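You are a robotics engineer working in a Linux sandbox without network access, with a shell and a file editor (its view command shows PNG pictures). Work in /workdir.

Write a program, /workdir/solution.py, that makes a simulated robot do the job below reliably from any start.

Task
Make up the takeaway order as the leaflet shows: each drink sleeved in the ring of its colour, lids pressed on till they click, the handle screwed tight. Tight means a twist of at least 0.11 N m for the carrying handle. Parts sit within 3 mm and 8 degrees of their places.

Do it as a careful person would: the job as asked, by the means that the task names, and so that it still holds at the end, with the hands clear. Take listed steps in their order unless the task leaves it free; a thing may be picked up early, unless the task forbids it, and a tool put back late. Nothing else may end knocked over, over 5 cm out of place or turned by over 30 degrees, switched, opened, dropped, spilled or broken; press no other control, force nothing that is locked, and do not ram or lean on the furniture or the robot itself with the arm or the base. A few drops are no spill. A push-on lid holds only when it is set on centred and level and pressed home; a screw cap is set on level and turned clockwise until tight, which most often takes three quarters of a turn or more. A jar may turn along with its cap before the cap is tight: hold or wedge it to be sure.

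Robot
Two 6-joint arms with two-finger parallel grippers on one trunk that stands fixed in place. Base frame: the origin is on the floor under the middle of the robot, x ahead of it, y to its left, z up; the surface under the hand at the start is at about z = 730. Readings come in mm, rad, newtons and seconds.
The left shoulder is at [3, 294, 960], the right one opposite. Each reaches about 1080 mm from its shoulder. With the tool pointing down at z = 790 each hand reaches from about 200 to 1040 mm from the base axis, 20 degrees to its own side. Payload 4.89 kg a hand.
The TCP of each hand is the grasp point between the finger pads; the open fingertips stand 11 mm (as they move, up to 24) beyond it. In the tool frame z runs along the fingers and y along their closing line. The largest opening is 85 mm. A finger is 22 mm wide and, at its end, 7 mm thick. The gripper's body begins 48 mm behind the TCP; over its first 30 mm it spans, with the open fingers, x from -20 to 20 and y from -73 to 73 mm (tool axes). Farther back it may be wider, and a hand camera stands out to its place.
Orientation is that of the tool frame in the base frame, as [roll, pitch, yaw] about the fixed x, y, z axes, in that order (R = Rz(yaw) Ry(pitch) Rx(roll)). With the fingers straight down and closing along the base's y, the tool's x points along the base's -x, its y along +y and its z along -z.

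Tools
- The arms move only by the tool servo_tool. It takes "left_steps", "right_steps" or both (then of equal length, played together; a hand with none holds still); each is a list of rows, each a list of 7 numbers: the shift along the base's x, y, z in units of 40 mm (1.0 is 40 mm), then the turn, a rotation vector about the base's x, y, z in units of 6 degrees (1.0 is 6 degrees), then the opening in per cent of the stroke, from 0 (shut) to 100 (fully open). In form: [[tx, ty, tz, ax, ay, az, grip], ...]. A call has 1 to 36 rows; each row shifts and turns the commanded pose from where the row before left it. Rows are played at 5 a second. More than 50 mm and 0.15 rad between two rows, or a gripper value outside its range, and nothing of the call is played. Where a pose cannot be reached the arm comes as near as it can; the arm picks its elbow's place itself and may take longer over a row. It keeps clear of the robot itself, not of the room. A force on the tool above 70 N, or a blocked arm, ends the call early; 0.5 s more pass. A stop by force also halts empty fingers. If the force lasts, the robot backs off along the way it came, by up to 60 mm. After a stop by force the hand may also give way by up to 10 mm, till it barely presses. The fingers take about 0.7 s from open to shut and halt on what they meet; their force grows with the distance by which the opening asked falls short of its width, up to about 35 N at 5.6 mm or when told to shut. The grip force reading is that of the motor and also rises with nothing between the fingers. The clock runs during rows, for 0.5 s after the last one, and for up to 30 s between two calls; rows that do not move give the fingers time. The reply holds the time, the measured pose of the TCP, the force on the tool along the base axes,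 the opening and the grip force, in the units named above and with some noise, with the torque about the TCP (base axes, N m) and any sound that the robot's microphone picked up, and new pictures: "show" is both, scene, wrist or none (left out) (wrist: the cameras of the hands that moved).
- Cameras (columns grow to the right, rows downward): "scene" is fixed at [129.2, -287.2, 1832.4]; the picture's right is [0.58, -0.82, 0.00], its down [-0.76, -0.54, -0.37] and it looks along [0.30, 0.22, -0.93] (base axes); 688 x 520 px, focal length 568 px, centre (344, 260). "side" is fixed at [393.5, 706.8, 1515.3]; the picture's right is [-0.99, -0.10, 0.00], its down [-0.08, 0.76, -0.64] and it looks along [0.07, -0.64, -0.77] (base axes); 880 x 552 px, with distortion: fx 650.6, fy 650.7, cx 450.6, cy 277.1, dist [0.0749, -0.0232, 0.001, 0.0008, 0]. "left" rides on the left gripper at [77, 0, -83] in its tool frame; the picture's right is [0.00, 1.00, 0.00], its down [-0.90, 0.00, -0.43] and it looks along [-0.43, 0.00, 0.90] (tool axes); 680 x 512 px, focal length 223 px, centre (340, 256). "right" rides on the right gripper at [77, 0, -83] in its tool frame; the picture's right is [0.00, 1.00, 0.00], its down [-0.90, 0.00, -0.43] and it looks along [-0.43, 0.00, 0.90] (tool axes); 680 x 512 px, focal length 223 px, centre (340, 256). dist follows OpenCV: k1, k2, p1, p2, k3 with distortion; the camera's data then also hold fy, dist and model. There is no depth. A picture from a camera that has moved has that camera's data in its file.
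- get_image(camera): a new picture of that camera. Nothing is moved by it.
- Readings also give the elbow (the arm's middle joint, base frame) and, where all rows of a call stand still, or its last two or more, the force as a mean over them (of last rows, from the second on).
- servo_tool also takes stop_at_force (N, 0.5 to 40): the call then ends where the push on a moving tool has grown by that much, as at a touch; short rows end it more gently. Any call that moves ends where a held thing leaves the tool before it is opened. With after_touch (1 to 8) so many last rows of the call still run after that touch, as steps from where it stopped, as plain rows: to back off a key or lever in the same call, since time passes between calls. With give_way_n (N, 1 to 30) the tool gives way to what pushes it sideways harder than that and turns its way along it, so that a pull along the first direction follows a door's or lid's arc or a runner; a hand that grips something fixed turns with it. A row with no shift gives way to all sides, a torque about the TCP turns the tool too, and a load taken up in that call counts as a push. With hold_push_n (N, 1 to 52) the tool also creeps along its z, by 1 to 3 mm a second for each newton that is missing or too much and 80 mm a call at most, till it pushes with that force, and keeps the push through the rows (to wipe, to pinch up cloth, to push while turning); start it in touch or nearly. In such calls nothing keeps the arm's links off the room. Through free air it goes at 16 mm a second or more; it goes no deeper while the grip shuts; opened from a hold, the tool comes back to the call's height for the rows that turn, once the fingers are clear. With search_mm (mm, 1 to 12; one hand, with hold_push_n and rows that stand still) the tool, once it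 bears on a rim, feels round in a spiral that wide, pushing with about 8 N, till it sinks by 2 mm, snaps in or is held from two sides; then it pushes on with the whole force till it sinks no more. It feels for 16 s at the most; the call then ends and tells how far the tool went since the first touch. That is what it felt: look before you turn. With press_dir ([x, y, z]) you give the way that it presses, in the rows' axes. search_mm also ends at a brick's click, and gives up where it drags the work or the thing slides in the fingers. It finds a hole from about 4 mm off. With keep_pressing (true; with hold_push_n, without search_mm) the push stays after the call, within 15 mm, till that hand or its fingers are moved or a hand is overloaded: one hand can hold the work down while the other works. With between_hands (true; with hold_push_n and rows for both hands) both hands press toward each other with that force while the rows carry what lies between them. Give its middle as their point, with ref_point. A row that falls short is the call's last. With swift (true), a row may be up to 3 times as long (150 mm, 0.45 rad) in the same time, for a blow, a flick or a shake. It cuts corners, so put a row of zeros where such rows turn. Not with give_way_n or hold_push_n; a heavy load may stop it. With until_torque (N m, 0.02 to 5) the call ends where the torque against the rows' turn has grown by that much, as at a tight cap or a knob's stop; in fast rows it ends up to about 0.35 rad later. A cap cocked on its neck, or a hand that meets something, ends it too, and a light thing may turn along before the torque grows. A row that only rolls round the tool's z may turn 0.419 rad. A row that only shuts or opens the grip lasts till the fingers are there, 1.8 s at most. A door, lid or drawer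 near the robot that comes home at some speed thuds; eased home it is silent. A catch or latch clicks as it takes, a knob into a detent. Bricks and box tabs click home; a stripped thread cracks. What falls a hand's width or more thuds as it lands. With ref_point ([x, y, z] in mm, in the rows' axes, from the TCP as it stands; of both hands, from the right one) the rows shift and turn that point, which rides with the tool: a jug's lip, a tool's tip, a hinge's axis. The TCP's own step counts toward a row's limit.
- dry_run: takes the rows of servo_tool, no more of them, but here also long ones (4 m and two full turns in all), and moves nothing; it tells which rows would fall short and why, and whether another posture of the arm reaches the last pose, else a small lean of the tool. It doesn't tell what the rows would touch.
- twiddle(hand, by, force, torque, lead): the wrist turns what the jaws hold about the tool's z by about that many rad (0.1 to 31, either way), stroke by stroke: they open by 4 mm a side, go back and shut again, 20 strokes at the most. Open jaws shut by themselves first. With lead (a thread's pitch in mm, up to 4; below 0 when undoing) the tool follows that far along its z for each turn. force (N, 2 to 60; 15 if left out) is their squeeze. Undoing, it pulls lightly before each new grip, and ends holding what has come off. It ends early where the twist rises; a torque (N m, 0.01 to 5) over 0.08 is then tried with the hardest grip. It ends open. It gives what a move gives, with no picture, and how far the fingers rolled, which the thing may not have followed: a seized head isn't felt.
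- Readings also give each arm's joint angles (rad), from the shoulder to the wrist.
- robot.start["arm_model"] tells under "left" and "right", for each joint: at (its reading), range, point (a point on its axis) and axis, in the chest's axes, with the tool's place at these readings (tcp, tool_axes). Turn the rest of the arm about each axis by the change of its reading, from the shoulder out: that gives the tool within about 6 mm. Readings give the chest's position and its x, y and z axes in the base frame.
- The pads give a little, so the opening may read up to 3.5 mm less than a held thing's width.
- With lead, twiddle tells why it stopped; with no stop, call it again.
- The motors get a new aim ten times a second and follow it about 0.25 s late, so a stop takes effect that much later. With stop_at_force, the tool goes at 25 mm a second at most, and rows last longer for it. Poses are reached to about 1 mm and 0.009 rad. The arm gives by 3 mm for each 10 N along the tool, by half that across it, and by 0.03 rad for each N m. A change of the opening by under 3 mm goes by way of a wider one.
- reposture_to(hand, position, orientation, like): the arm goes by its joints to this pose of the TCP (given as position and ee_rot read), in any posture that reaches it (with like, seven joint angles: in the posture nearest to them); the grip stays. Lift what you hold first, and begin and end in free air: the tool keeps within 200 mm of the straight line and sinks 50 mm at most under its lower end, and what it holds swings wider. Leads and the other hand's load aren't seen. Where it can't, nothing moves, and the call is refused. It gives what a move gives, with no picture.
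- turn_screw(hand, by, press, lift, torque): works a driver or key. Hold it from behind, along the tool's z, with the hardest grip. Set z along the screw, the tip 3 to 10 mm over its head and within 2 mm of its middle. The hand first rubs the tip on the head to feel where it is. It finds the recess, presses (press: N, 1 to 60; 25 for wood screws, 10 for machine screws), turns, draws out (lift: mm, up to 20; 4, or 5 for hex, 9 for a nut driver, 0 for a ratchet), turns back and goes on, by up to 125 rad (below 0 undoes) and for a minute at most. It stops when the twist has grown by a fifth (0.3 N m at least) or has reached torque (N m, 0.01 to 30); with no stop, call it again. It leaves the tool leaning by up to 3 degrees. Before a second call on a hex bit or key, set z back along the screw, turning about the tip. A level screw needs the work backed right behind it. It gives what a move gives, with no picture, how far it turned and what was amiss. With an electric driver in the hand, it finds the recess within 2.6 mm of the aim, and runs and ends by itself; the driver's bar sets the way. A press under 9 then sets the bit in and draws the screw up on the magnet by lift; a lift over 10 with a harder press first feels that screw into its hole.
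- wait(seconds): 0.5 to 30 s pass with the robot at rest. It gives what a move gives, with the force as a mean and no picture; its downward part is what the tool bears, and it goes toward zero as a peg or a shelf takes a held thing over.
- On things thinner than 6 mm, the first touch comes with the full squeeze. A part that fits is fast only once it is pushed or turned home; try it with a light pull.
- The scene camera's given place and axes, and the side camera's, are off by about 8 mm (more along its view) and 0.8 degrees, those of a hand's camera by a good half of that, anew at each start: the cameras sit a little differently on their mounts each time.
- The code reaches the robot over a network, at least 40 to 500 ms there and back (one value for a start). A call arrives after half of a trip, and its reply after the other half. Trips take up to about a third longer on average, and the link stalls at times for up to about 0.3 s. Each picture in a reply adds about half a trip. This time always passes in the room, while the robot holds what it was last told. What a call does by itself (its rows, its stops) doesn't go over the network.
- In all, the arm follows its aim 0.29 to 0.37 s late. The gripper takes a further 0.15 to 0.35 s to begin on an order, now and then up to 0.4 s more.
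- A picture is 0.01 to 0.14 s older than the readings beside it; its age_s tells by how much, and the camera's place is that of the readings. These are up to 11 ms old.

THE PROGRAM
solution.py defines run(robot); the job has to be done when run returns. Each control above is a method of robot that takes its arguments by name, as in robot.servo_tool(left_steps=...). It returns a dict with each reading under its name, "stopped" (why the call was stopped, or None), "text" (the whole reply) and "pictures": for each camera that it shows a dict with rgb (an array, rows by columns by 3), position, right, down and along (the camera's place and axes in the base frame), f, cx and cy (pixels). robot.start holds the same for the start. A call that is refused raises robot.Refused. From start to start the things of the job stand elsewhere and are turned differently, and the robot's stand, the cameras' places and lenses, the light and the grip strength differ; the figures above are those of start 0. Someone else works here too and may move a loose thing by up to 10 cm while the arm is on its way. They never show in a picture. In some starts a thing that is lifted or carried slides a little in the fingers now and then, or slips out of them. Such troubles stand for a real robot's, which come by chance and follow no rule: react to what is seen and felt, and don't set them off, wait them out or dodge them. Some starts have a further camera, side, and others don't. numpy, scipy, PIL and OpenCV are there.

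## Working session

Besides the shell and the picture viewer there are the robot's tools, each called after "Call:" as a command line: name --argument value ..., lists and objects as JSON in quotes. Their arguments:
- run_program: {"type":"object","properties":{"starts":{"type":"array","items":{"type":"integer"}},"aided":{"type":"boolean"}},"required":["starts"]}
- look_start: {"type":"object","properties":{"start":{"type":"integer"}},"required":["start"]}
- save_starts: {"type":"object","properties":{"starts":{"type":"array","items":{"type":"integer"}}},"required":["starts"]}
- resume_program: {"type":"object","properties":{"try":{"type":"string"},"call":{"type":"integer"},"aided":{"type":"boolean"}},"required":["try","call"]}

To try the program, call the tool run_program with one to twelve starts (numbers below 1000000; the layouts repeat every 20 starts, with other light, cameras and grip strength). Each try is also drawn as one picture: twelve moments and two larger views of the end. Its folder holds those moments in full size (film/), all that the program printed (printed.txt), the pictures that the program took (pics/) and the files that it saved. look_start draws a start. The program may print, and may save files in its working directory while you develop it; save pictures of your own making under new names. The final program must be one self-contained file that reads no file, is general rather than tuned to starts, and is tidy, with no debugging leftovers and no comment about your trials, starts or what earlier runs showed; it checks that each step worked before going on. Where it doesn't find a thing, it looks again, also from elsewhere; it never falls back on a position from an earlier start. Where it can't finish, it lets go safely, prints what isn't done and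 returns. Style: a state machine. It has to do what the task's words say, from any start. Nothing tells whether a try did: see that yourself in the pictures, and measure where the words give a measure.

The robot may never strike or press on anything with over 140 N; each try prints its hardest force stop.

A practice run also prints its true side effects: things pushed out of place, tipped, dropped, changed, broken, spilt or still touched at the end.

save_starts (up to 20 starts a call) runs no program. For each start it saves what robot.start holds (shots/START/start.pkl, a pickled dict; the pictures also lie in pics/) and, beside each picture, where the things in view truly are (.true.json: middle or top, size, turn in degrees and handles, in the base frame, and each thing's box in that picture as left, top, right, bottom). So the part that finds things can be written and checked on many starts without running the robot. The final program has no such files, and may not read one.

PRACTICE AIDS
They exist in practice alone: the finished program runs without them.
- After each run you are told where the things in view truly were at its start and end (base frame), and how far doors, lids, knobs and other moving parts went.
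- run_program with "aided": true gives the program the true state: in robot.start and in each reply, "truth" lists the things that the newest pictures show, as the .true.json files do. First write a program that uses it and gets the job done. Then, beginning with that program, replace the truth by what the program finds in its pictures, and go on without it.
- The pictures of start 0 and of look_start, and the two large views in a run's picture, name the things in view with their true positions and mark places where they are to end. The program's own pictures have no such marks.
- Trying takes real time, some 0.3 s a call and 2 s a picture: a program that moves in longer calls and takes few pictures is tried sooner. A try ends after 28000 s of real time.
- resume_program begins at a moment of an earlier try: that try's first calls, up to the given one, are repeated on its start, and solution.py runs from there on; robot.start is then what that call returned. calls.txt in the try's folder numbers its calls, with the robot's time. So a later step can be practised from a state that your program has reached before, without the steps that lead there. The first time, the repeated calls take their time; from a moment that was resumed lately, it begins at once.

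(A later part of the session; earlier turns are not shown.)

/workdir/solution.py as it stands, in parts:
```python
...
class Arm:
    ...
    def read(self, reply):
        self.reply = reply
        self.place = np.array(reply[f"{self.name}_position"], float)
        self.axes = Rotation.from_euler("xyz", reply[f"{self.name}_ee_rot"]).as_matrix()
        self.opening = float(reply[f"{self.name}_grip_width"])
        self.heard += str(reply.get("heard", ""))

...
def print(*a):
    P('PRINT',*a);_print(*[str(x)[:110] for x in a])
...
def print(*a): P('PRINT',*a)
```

```bash
cd /workdir; cat src/[0-9]*.py > solution.py; python - <<'E'
import ast,re,collections
s=open('solution.py').read()
t=ast.parse(s)
print(max(len(l) for l in s.splitlines()), len(s.splitlines()))
names=collections.Counter(re.findall(r'[A-Za-z_][A-Za-z_0-9]*',s))
defs=set()
for n in ast.walk(t):
    if isinstance(n,(ast.FunctionDef,ast.ClassDef)): defs.add(n.name)
    if isinstance(n,ast.Name) and isinstance(n.ctx,ast.Store): defs.add(n.id)
    if isinstance(n,ast.Attribute) and isinstance(n.ctx,ast.Store): defs.add(n.attr)
    if isinstance(n,(ast.Import,ast.ImportFrom)):
        for a in n.names: defs.add(a.asname or a.name)
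    if isinstance(n,ast.arg): defs.add(n.arg)
print([d for d in defs if names[d]<2])
print(re.findall(r'open\(|pickle|imwrite|truth|\.save',s))
import importlib.util
sp=importlib.util.spec_from_file_location('s','solution.py');m=importlib.util.module_from_spec(sp);sp.loader.exec_module(m)
E
cat src/20_vision.py src/25_fallen.py
```

```text
120 1829
[]
[]
# ---------------------------------------------------------------------------------------------------------------------
# Seeing
# ---------------------------------------------------------------------------------------------------------------------

FAINT_EDGE = 0.02
CALIBRATED_SUPPORT = 0.8
# The level circles (radius, z) by which round things are looked for.
TELLTALES = {"pot": [(17.5, 24.0)], "handle": [(17.0, 8.0), (17.0, 124.0)], "sleeve": [(27.5, 34.0)],
             "cup": [(28.8, 65.6)], "lid": [(31.5, 6.5)]}
# The twists (shift, turn) by which a pose may change.
ANY_WAY = np.eye(6)
FLAT = ANY_WAY[[0, 1]]
FLAT_AND_YAW = ANY_WAY[[0, 1, 5]]


def sample(image, pixels):
    pixels = np.ascontiguousarray(pixels, np.float32)
    if pixels.ndim == 2:
        return sample(image, pixels[None])[0]
    return cv2.remap(image, pixels, None, cv2.INTER_LINEAR)


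def gradients(image):
    return cv2.Sobel(image, cv2.CV_32F, 1, 0, scale=0.125), cv2.Sobel(image, cv2.CV_32F, 0, 1, scale=0.125)


class View:
    """A hand camera's picture.  The mount is the camera's error (shift and turn), shared by all its views."""

    def __init__(self, picture, mount, opening):
        self.rgb = np.ascontiguousarray(picture["rgb"], np.uint8)
        self.mount = mount
        self.focal = float(picture["f"])
        self.centre = np.array([picture["cx"], picture["cy"]], float) - 0.5
        self.given_place = np.array(picture["position"], float)
        self.given_axes = np.array([picture["right"], picture["down"], picture["along"]], float).T
        self.tones = cv2.GaussianBlur(self.rgb.astype(np.float32) + 0.6 * float(self.rgb.mean()), (0, 0), 0.6)
        self.clear = np.zeros(self.rgb.shape[:2], np.uint8)
        self.clear[3:-3, 3:-3] = 1
        for box in gripper_boxes(opening)[:9]:
            corners = np.array(list(itertools.product(*(box.reshape(3, 2) + [-1.0, 1.0]))))
            eye, axes = self.mounted(CAMERA_PLACE, CAMERA_AXES, mount)
            cv2.fillConvexPoly(self.clear, cv2.convexHull(self.pixels((corners - eye) @ axes).astype(np.int32)), 0)

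    @staticmethod
    def mounted(place, axes, mount):
        return place + axes @ mount[:3], axes @ cv2.Rodrigues(np.radians(mount[3:]))[0]

    @property
    def eye(self):
        return self.given_place + self.given_axes @ self.mount[:3]

    def pixels(self, local):
        return np.clip(local[..., :2] / np.maximum(local[..., 2:], 1e-3) * self.focal + self.centre, -9999, 9999)

    def project(self, points, mount=None):
        eye, axes = self.mounted(self.given_place, self.given_axes, self.mount if mount is None else mount)
        return self.pixels((points - eye) @ axes)

    def sees(self, points):
        return sample(self.clear, self.project(points)) > 0

    def colours(self, points):
        """Hue (degrees), saturation and value where the points show."""
        rgb = sample(self.rgb, self.project(points))
        hsv = cv2.cvtColor(rgb.reshape(-1, 1, 3).astype(np.float32) / 255, cv2.COLOR_RGB2HSV)
        return np.moveaxis(hsv.reshape(rgb.shape), -1, 0)


class Probe:
    """The edge strength that one view shows across each visible point of a thing's outline."""

    STEP = 0.5

    def __init__(self, view, thing, span, screens):
        own, tangents, signs = thing.outline(view.eye)
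        points = thing.to_base(own)
        keep = view.sees(points) & ~behind(points, view.eye, screens)
        self.view, self.own, self.share = view, own[keep], keep.mean()
        if self.share < 0.15:
            return
        points, signs = points[keep], signs[keep, None]
        self.pixels = view.project(points)
        along = view.project(points + 0.1 * tangents[keep] @ thing.axes.T) - self.pixels
        along /= np.linalg.norm(along, axis=1, keepdims=True) + 1e-9
        self.normals = along[:, ::-1] * [1, -1]
        depth = np.median((points - view.eye) @ view.given_axes[:, 2])
        count = int((3.0 + 1.5 * span * view.focal / depth) / self.STEP)
        self.offsets = np.arange(-count, count + 1) * self.STEP
        spots = self.pixels[:, None] + self.offsets[:, None] * self.normals[:, None]
        across, lengthwise = (sample(view.tones, spots + step) - sample(view.tones, spots - step)
                              for step in (0.6 * self.normals[:, None], 0.6 * along[:, None]))
        energy = (across ** 2).sum(axis=2) - 2.0 * (lengthwise ** 2).sum(axis=2)
        self.strength = np.sqrt(np.maximum(energy, 0.0)) * (signs * across.sum(axis=2) >= 0)
        self.strength *= sample(view.clear, spots) / sample(view.tones, spots).mean(axis=(1, 2))[:, None]

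    def travel(self, thing, mount=None):
        """How far, in pixels along the normals, the outline moves if the thing takes another pose."""
        return ((self.view.project(thing.to_base(self.own), mount) - self.pixels) * self.normals).sum(axis=1)

    def slopes(self, thing, twists):
        """The travel for a unit of each twist, in columns."""
        return np.array([self.travel(nudged(thing, 0.1 * twist)) / 0.1 for twist in twists]).T

    def votes(self, travels):
        """The edge evidence for each column of travels."""
        nearby = cv2.dilate(self.strength, np.ones((1, 7), np.uint8))
        evidence = cv2.GaussianBlur(self.strength ** 2 / (nearby + 3 * FAINT_EDGE) ** 2, (5, 1), 0)
        index = np.clip(np.rint((travels - self.offsets[0]) / self.STEP).astype(int), 0, len(self.offsets) - 1)
        return np.take_along_axis(evidence, index, axis=1).sum(axis=0)

    def edges(self):
        """For each point, the offset of the nearest clear edge and a weight, which is 0 where there is none."""
        before, here, after = self.strength[:, :-2], self.strength[:, 1:-1], self.strength[:, 2:]
        peak = (here >= before) & (here > after) & (here > FAINT_EDGE)
        offsets = self.offsets[1:-1] + self.STEP * 0.5 * (after - before) / np.maximum(2 * here - before - after, 1e-9)
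        offsets = np.where(peak, offsets, 9.0)
        weights = peak * here / (here + 3 * FAINT_EDGE)
        best = np.argmax(weights * np.exp(-offsets ** 2 / 4.0), axis=1)[:, None]
        return np.take_along_axis(offsets, best, 1)[:, 0], np.take_along_axis(weights, best, 1)[:, 0]


def probes_of(thing, views, span=0.0, screens=()):
    probes = [Probe(view, thing, span, screens) for view in views]
    return [probe for probe in probes if probe.share >= 0.15]


def screens_of(things):
    return np.vstack([np.zeros((0, 4))] + [thing.discs() for thing in things])


def nearest(views, place, count):
    """The views that look at a place from nearest."""
    return sorted(views, key=lambda view: flat_distance(view.eye + 190 * view.given_axes[:, 2], place))[:count]


def nudged(thing, twist):
    """The thing shifted by twist[:3] and turned by twist[3:], both in the base's axes."""
    return thing.at(thing.place + twist[:3], cv2.Rodrigues(np.radians(twist[3:]))[0] @ thing.axes)


def sweep(thing, views, twists, span, count, screens=()):
    """Of a grid of shifts along the twists, the one with most edge evidence; its support is the mean evidence."""
    probes = probes_of(thing, views, span, screens)
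    shifts = np.array(list(itertools.product(np.linspace(-span, span, count), repeat=len(twists))))
    votes = sum(probe.votes(probe.slopes(thing, twists) @ shifts.T) for probe in probes)
    if not np.any(votes):
        return thing.at(thing.place)
    thing = nudged(thing, shifts[np.argmax(votes)] @ twists)
    thing.support = votes.max() / sum(len(probe.own) for probe in probes)
    return thing


def fit(thing, views, span=0.0, freedom=None, others=()):
    """The pose within about span of the given one that best explains the views' edges.

    The rows of freedom are the twists by which the pose may change; the first two are searched.  The result's support
    is the share of its visible outline that lies on edges.
    """
    if freedom is None:
        freedom = FLAT if thing.kind in FRUSTUMS else FLAT_AND_YAW
    screens = screens_of(others)
    if span:
        thing = sweep(thing, views, freedom[:2], span, 2 * min(15, int(span / 0.4)) + 1, screens)
        if span > 6:
            return fit(thing, views, span / 4, freedom, others)
    for tolerance in (1.5, 1.0, 0.7, 0.5, None):
        probes = probes_of(thing, views, screens=screens)
        if not probes:
            return thing.at(thing.place)
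        offsets, weights = np.hstack([probe.edges() for probe in probes])
        if tolerance is None:
            thing.support = float(np.mean((np.abs(offsets) < 1.0) * np.minimum(1.0, 2 * weights)))
            return thing
        jacobian = np.vstack([probe.slopes(thing, freedom) for probe in probes])
        weighted = jacobian.T * weights / (1 + (offsets / tolerance) ** 2)
        step = np.linalg.solve(weighted @ jacobian + 0.05 * np.eye(len(freedom)), weighted @ offsets)
        thing = nudged(thing, step @ freedom)


def best_of(fits):
    return max(fits, key=lambda thing: thing.support)


def plainest(fits, handicaps):
    """Of fits with more and more freedom, the best one; the freer ones must win by their handicaps."""
    return fits[np.argmax([fitted.support - handicap for fitted, handicap in zip(fits, handicaps)])]


def level_grid(area, z, pitch):
    x, y = np.meshgrid(np.arange(area[0], area[1], pitch), np.arange(area[2], area[3], pitch))
    return np.dstack([x, y, np.full_like(x, z)])


def overlay(views, grid, measure):
    """The mean of measure(view) over the views that see each point of the grid; near views count for more."""
    total, weight = 0.0, 0.02
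    for view in views:
        share = view.sees(grid) * np.minimum(1.0, (400.0 / np.linalg.norm(grid - view.eye, axis=-1)) ** 4)
        total, weight = total + measure(view) * share, weight + share
    return (total / weight).astype(np.float32)


def summits(score, grid, count, least):
    """The grid points of the highest local maxima."""
    rows, columns = np.nonzero((score >= cv2.dilate(score, np.ones((15, 15), np.uint8))) & (score > least))
    best = np.argsort(-score[rows, columns])[:count]
    return grid[rows[best], columns[best]]


def ring_kernel(radius, width):
    """A ring that sums to 1, and the direction of each of its cells."""
    size = int(radius + 3 * width)
    y, x = np.mgrid[-size:size + 1, -size:size + 1]
    ring = np.exp(-0.5 * ((np.hypot(x, y) - radius) / width) ** 2)
    return ring / ring.sum(), np.arctan2(y, x)


def likeness(view, points, hue, spread):
    """How strongly the points show a hue."""
    hues, saturation, _ = view.colours(points)
    return np.exp(-0.5 * (wrap(hues - hue) / spread) ** 2) * np.clip(3 * saturation - 0.6, 0, 1)


def ring_colours(view, points):
    return np.array([likeness(view, points, hue, 12.0 if hue < 60 else 30.0) for hue in HUES.values()])


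def band_colours(cup, views, others):
    """How strongly the band round a cup shows each of the rings' colours."""
    points = cup.to_base(np.vstack([circle(26.1 + 0.14 * (z - 41.3), z)[:, :3] for z in (45, 49, 53, 57, 61)]))
    outward = (points - cup.place) * [1, 1, 0] / cup.radius
    total = np.full(len(HUES), 1e-6)
    for view in views:
        sight = view.eye - points
        facing = (outward * sight).sum(axis=1) / np.linalg.norm(sight, axis=1)
        shown = (facing > 0.35) & view.sees(points) & ~behind(points, view.eye, screens_of(others))
        total += ring_colours(view, points) @ shown
    return dict(zip(HUES, total / total.sum()))


def best_match(kind, yaw, clues, pitch):
    """The pose with this yaw for which the clues add up highest; each is a map of the area and a spot on the thing."""
    axes = turn("z", yaw)
    score = sum(cv2.warpAffine(image, np.c_[np.eye(2), -axes[:2, :2] @ spot / pitch], image.shape[::-1])
                for image, spot in clues)
    thing = Thing(kind, level_grid(AREA, TABLE, pitch).reshape(-1, 3)[score.argmax()], axes)
    thing.support = float(score.max())
    return thing


def find_carrier(views):
    """The empty carrier, from the pattern of its coloured rings."""
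    pitch = 4.0
    grid = level_grid(AREA, TABLE + RING_TOP, pitch)
    ring = ring_kernel(28 / pitch, 1.2)[0]
    tints = overlay(views, grid, lambda view: ring_colours(view, grid))
    clues = [(np.sqrt(np.maximum(cv2.filter2D(tint, -1, ring) - cv2.blur(tint, (5, 5)), 0)), centre)
             for tint, centre in zip(tints, RINGS.values())]
    rough = best_of(best_match("carrier", yaw, clues, pitch) for yaw in range(0, 360, 3))
    return best_of(fit(nudged(rough, yaw * ANY_WAY[5]), views, 12.0) for yaw in (-3, 0, 3))


def as_seen(carrier, view):
    """The carrier's pose by one view alone, whose camera may sit well off its given place."""
    def along_the_ray(guess):
        ray = (guess.place - view.eye) / np.linalg.norm(guess.place - view.eye)
        tries = [fit(guess.at(guess.place + depth * ray), [view], 14.0) for depth in np.arange(-35.0, 36.0, 7.0)]
        return best_of(fit(fit(rough, [view], 3.0, ANY_WAY), [view], 0.0, ANY_WAY) for rough in tries)

    seen = along_the_ray(carrier)
    return seen if seen.support >= CALIBRATED_SUPPORT else best_of([seen, along_the_ray(find_carrier([view]))])


def adjust_mount(carrier, views, freedom):
    """Change the mount that the views share so that they agree on the carrier, and return the carrier."""
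    mount = views[0].mount
    sighted = [as_seen(carrier, view) for view in views]
    trust = [seen.support ** 2 for seen in sighted]
    for tolerance in (1.0, 1.0, 1.0, 0.7, 0.7, 0.5, 0.4, 0.3, 0.3):
        edges = [(probe, *probe.edges(), share) for view, seen, share in zip(views, sighted, trust)
                 for probe in probes_of(seen, [view])]
        if not edges:
            break

        def misfit(values):
            moved, changed = nudged(carrier, values[:3] @ FLAT_AND_YAW), mount + values[3:] @ freedom
            return np.concatenate([(probe.travel(moved, changed) - offsets) * weights * share
                                   for probe, offsets, weights, share in edges])

        loss = "soft_l1" if tolerance == 1.0 else "cauchy"
        best = least_squares(misfit, np.zeros(3 + len(freedom)), loss=loss, f_scale=tolerance).x
        mount += best[3:] @ freedom
        carrier = nudged(carrier, best[:3] @ FLAT_AND_YAW)
        sighted, trust = [carrier] * len(views), [1.0] * len(views)
    return fit(carrier, views)


def calibrate(carrier, far, close):
    """Set one camera's mount from far views, which all look one way, and close ones, and return the carrier."""
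    far[0].mount[:] = 0.0
    carrier = adjust_mount(carrier, far, ANY_WAY[2:])
    for _ in range(2):
        carrier = adjust_mount(carrier, far + close, ANY_WAY)
    return carrier


def edge_field(views, grid):
    """The direction of the edges that the views agree on in a level plane, as cosine and sine of twice the angle."""
    def field(view):
        gx, gy = gradients(np.log1p(sample(view.tones, view.project(grid))))
        xx, yy, xy = (gx * gx).sum(axis=2), (gy * gy).sum(axis=2), (gx * gy).sum(axis=2)
        return np.array([xx - yy, 2 * xy]) / (cv2.dilate(xx + yy, np.ones((3, 3), np.uint8)) + FAINT_EDGE ** 2)

    return overlay(views, grid, field)


def guesses_by_edges(kind, views, marks, yaws):
    """The three poses on the table that best put the marks (x, y, z, facing of the edge) of a thing on edges."""
    pitch = 4.0
    grid = level_grid(AREA, TABLE, pitch)
    fields = {z: ndimage.gaussian_filter(edge_field(views, grid + z * UP), (0.0, 1.0, 1.0))
              for z in {mark[2] for mark in marks}}
    guesses = []
    for yaw in yaws:
        clues = []
        for x, y, z, facing in marks:
            double = math.radians(2 * (yaw + facing))
            agreement = fields[z][0] * math.cos(double) + fields[z][1] * math.sin(double)
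            clues.append((np.sqrt(np.maximum(agreement, 0)), (x, y)))
        guesses.append(best_match(kind, yaw, clues, pitch))
    return sorted(guesses, key=lambda guess: -guess.support)[:3]


def plate_guesses(views, last_yaw):
    """Poses of a carrier that has been moved, from the edges of its plate, as parts may hide its rings."""
    x, y, z = np.array(PLATE) / 2
    marks = [(side * x, share * y, z, 0.0) for side in (-1, 1) for share in np.linspace(-0.75, 0.75, 5)]
    marks += [(share * x, side * y, z, 90.0) for side in (-1, 1) for share in np.linspace(-0.8, 0.8, 7)]
    return guesses_by_edges("carrier", views, marks, last_yaw + np.arange(-60.0, 60.1, 1.5))


def find_leaflet(views):
    """The leaflet, from the edges of its foot, its sides and its dark picture."""
    left, right, bottom, top = LEAFLET_PLAN
    halfway = (bottom + top) / 2
    marks = [(y, 0.0, 0.0) for y in np.linspace(-0.45, 0.45, 5) * LEAFLET[0]]
    marks += [(side * LEAFLET[0] / 2, z, 90.0) for z in (halfway, top, 120.0) for side in (-1, 1)]
    marks += [(y, z, 0.0) for z in (bottom, top) for y in np.linspace(left, right, 5)[1:-1]]
    marks += [(left, halfway, 90.0), (right, halfway, 90.0)]
    marks = [(z * LEAFLET[1] / LEAFLET[2], y, z, facing) for y, z, facing in marks]
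    guesses = guesses_by_edges("leaflet", views, marks, np.arange(-45.0, 45.1, 1.5))
    return best_of(fit(guess, views, 8.0) for guess in guesses)


def guesses_for(kind, views, area, count):
    """Poses on the table at which a thing of this kind may stand."""
    pitch = 2.0
    if kind == "biscuit":
        score = 1.0
        for z in (32.0, 42.0, 52.0):
            grid = level_grid(area, TABLE + z, pitch)
            score = np.minimum(score, overlay(views, grid, lambda view: likeness(view, grid, 5.0, 12.0)))
        spots = summits(cv2.GaussianBlur(score, (0, 0), 2.5), grid, count, 0.1)
        return [[Thing(kind, (x, y, TABLE + z), turn("z", yaw)) for yaw in range(0, 180, 20) for z in (RACK_FLOOR, 0.0)]
                for x, y, _ in spots]
    score = 1.0
    for radius, z in TELLTALES[kind]:
        grid = level_grid(area, TABLE + z, pitch)
        cosine, sine = edge_field(views, grid)
        ring, angle = ring_kernel(radius / pitch, 0.7)
        match = cv2.filter2D(cosine, -1, ring * np.cos(2 * angle)) + cv2.filter2D(sine, -1, ring * np.sin(2 * angle))
        score = score * np.maximum(match, 0) ** (1 / len(TELLTALES[kind]))
    return [[Thing(kind, (x, y, TABLE))] for x, y, _ in summits(score, grid, count, 0.08)]


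# ---------------------------------------------------------------------------------------------------------------------
# Seeing a part that has fallen, and may lie in any pose
# ---------------------------------------------------------------------------------------------------------------------

# Colours as against the table's, in logarithms: red to green, blue to green, brightness; then their spread.
TINTS = {
    "biscuit": [(0.40, 0.16, -0.6, 0.12)],
    "pot": [(-0.11, 0.10, 0.3, 0.05)],
    "handle": [(0.10, -0.07, -0.3, 0.04)],
    "sleeve": [(0.12, -0.09, -0.4, 0.05)],
    "cup": [(-0.11, 0.12, -0.4, 0.05), (0.45, 0.15, -0.4, 0.15), (-0.45, -0.03, -0.3, 0.15),
            (-0.40, 0.55, -0.3, 0.12), (0.28, -0.30, -0.1, 0.12)],
    "lid": [(-0.16, 0.24, 0.35, 0.06)],
}
RESTING_TILTS = {"biscuit": (0, 90), "pot": (0, 78, 180), "handle": (0, 90, 180), "sleeve": (0, 83, 180),
                 "cup": (0, 83, 180), "lid": (0, 180)}


def tinted(view, kind):
    """How well each pixel shows the colours of a kind of part."""
    spots = level_grid((400.0, 900.0, -500.0, 500.0), TABLE, 20.0)
    shades = np.log(cv2.GaussianBlur(view.rgb.astype(np.float32), (0, 0), 1.0) + 10.0)
    shades -= np.median(sample(shades, view.project(spots))[view.sees(spots)], axis=0)
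    tints = shades @ np.array([[1, -1, 0], [0, -1, 1], [1 / 3] * 3], np.float32).T
    misfits = [((tints - tint[:3]) ** 2 @ [1.0, 1.0, 0.04]) / tint[3] ** 2 for tint in TINTS[kind]]
    return np.exp(-0.5 * np.min(misfits, axis=0)).astype(np.float32)


def heart(part):
    """The middle of what bears a part's colours; of the handle, that is the knob."""
    return part.to_base((part.height - 9.0) * UP) if part.kind == "handle" else part.middle


def leads_for(kind, views, lost_at):
    """Points in the room at which the views agree on a patch of a kind's colours, the likeliest first."""
    pitch = 4.0
    images = {view: tinted(view, kind) for view in views}
    grids = np.array([level_grid(AREA, TABLE + z, pitch) for z in np.arange(8.0, 130.0, 12.0)])
    score = np.array([overlay(views, grid, lambda view: sample(images[view], view.project(grid))) for grid in grids])
    blur = np.array([0.0, 0.6, 0.6]) * Thing(kind, UP).radius / pitch
    score = ndimage.gaussian_filter(score ** 3, blur) - ndimage.gaussian_filter(score ** 3, 2.5 * blur)
    peaks = (score >= ndimage.maximum_filter(score, (7, 9, 9))) & (score > 0.001)
    nearness = np.exp(-np.linalg.norm((grids[peaks] - lost_at)[:, :2], axis=1) / 200.0)
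    return grids[peaks][np.argsort(-score[peaks] * nearness)] - 6.0 * UP


def attitudes(kind, at_rest):
    """Axes spread evenly over the ways in which a part can rest on a plane, or else over all ways."""
    step = 9.0 if kind == "handle" else 18.0
    for tilt in RESTING_TILTS[kind] if at_rest else np.arange(0.0, max(90.0, *RESTING_TILTS[kind]) + 1.0, step):
        yaws = np.linspace(0.0, 360.0, 1 + int(360.0 / step * math.sin(math.radians(tilt))), endpoint=False)
        spins = range(0, 180, 90 if at_rest and tilt else 30) if kind == "biscuit" else [0]
        for yaw, spin in itertools.product(yaws, spins):
            yield turn("z", yaw) @ turn("y", tilt) @ turn("z", spin)


def right_way_up(biscuit, views):
    """The biscuit with its ends told apart: its print reads upward, and has its tall letters first and last."""
    z, y = np.mgrid[10.0:42.1:0.5, -7.0:7.1:0.5]
    outer = abs(z - BISCUIT[2] / 2) > 8.0
    evidence = 0.02 * biscuit.axes[2, 2]
    for view in views:
        eye = biscuit.to_own(view.eye)
        face = np.dstack([np.full_like(y, BISCUIT[0] / 2), y, z]) * [np.sign(eye[0]), np.sign(eye[0]), 1.0]
        green = sample(view.tones, view.project(biscuit.to_base(face)))[..., 1]
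        ink = np.maximum(green - np.median(green), 1e-6)
        lean = np.average(y, weights=ink * ~outer) - np.average(y, weights=ink * outer)
        evidence += lean * math.exp(-lean ** 2) * (250.0 * eye[0] / (eye @ eye)) ** 2
    if evidence < 0:
        biscuit.place, biscuit.axes = biscuit.to_base(BISCUIT[2] * UP), biscuit.axes @ turn("x", 180.0)
    return biscuit


def fallen_at(kind, lead, ground, views, others):
    """The pose of a part near a lead that best explains the views, by preference one at rest on the ground.

    Its support is marked down if its colours are wrong or little of it shows.
    """
    images, screens = [tinted(view, kind) for view in views], screens_of(others)

    def checked(part):
        spokes = part.surface - heart(part)
        skin = heart(part) + 0.95 * spokes[np.linalg.norm(spokes, axis=1) < 2.2 * part.radius]
        tint = np.mean([sample(image, view.project(skin)) for view, image in zip(views, images)])
        part.support *= math.sqrt(min(1.0, 6 * tint))
        return part

    rated = []
    for at_rest, freedom, handicap in ((True, FLAT_AND_YAW, 0.0), (False, ANY_WAY, 0.08)):
        guesses = []
        for axes in attitudes(kind, at_rest):
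            guess = Thing(kind, lead - heart(Thing(kind, np.zeros(3), axes)), axes)
            sunk = ground - guess.bottom
            if at_rest or sunk < 40.0:
                guess.place[2] += sunk if at_rest else max(0.0, sunk + 12.0)
                guesses.append(checked(sweep(guess, views, freedom[:3], 14.0, 13, screens)))
        for guess in sorted(guesses, key=lambda thing: -thing.support)[:12]:
            part = checked(fit(fit(guess, views, 0.0, freedom, others), views, 2.0, freedom, others))
            probes = [Probe(view, part, 0.0, screens) for view in views]
            part.support *= min(1.0, 2 * np.mean([probe.share for probe in probes]))
            size = sum(len(probe.own) for probe in probes)
            if part.bottom > TABLE - 4.0:
                rated.append(((part.support - handicap - 0.35) * math.sqrt(size), part))
    part = max(rated, key=lambda entry: entry[0])[1]
    return right_way_up(part, views) if kind == "biscuit" else part
```

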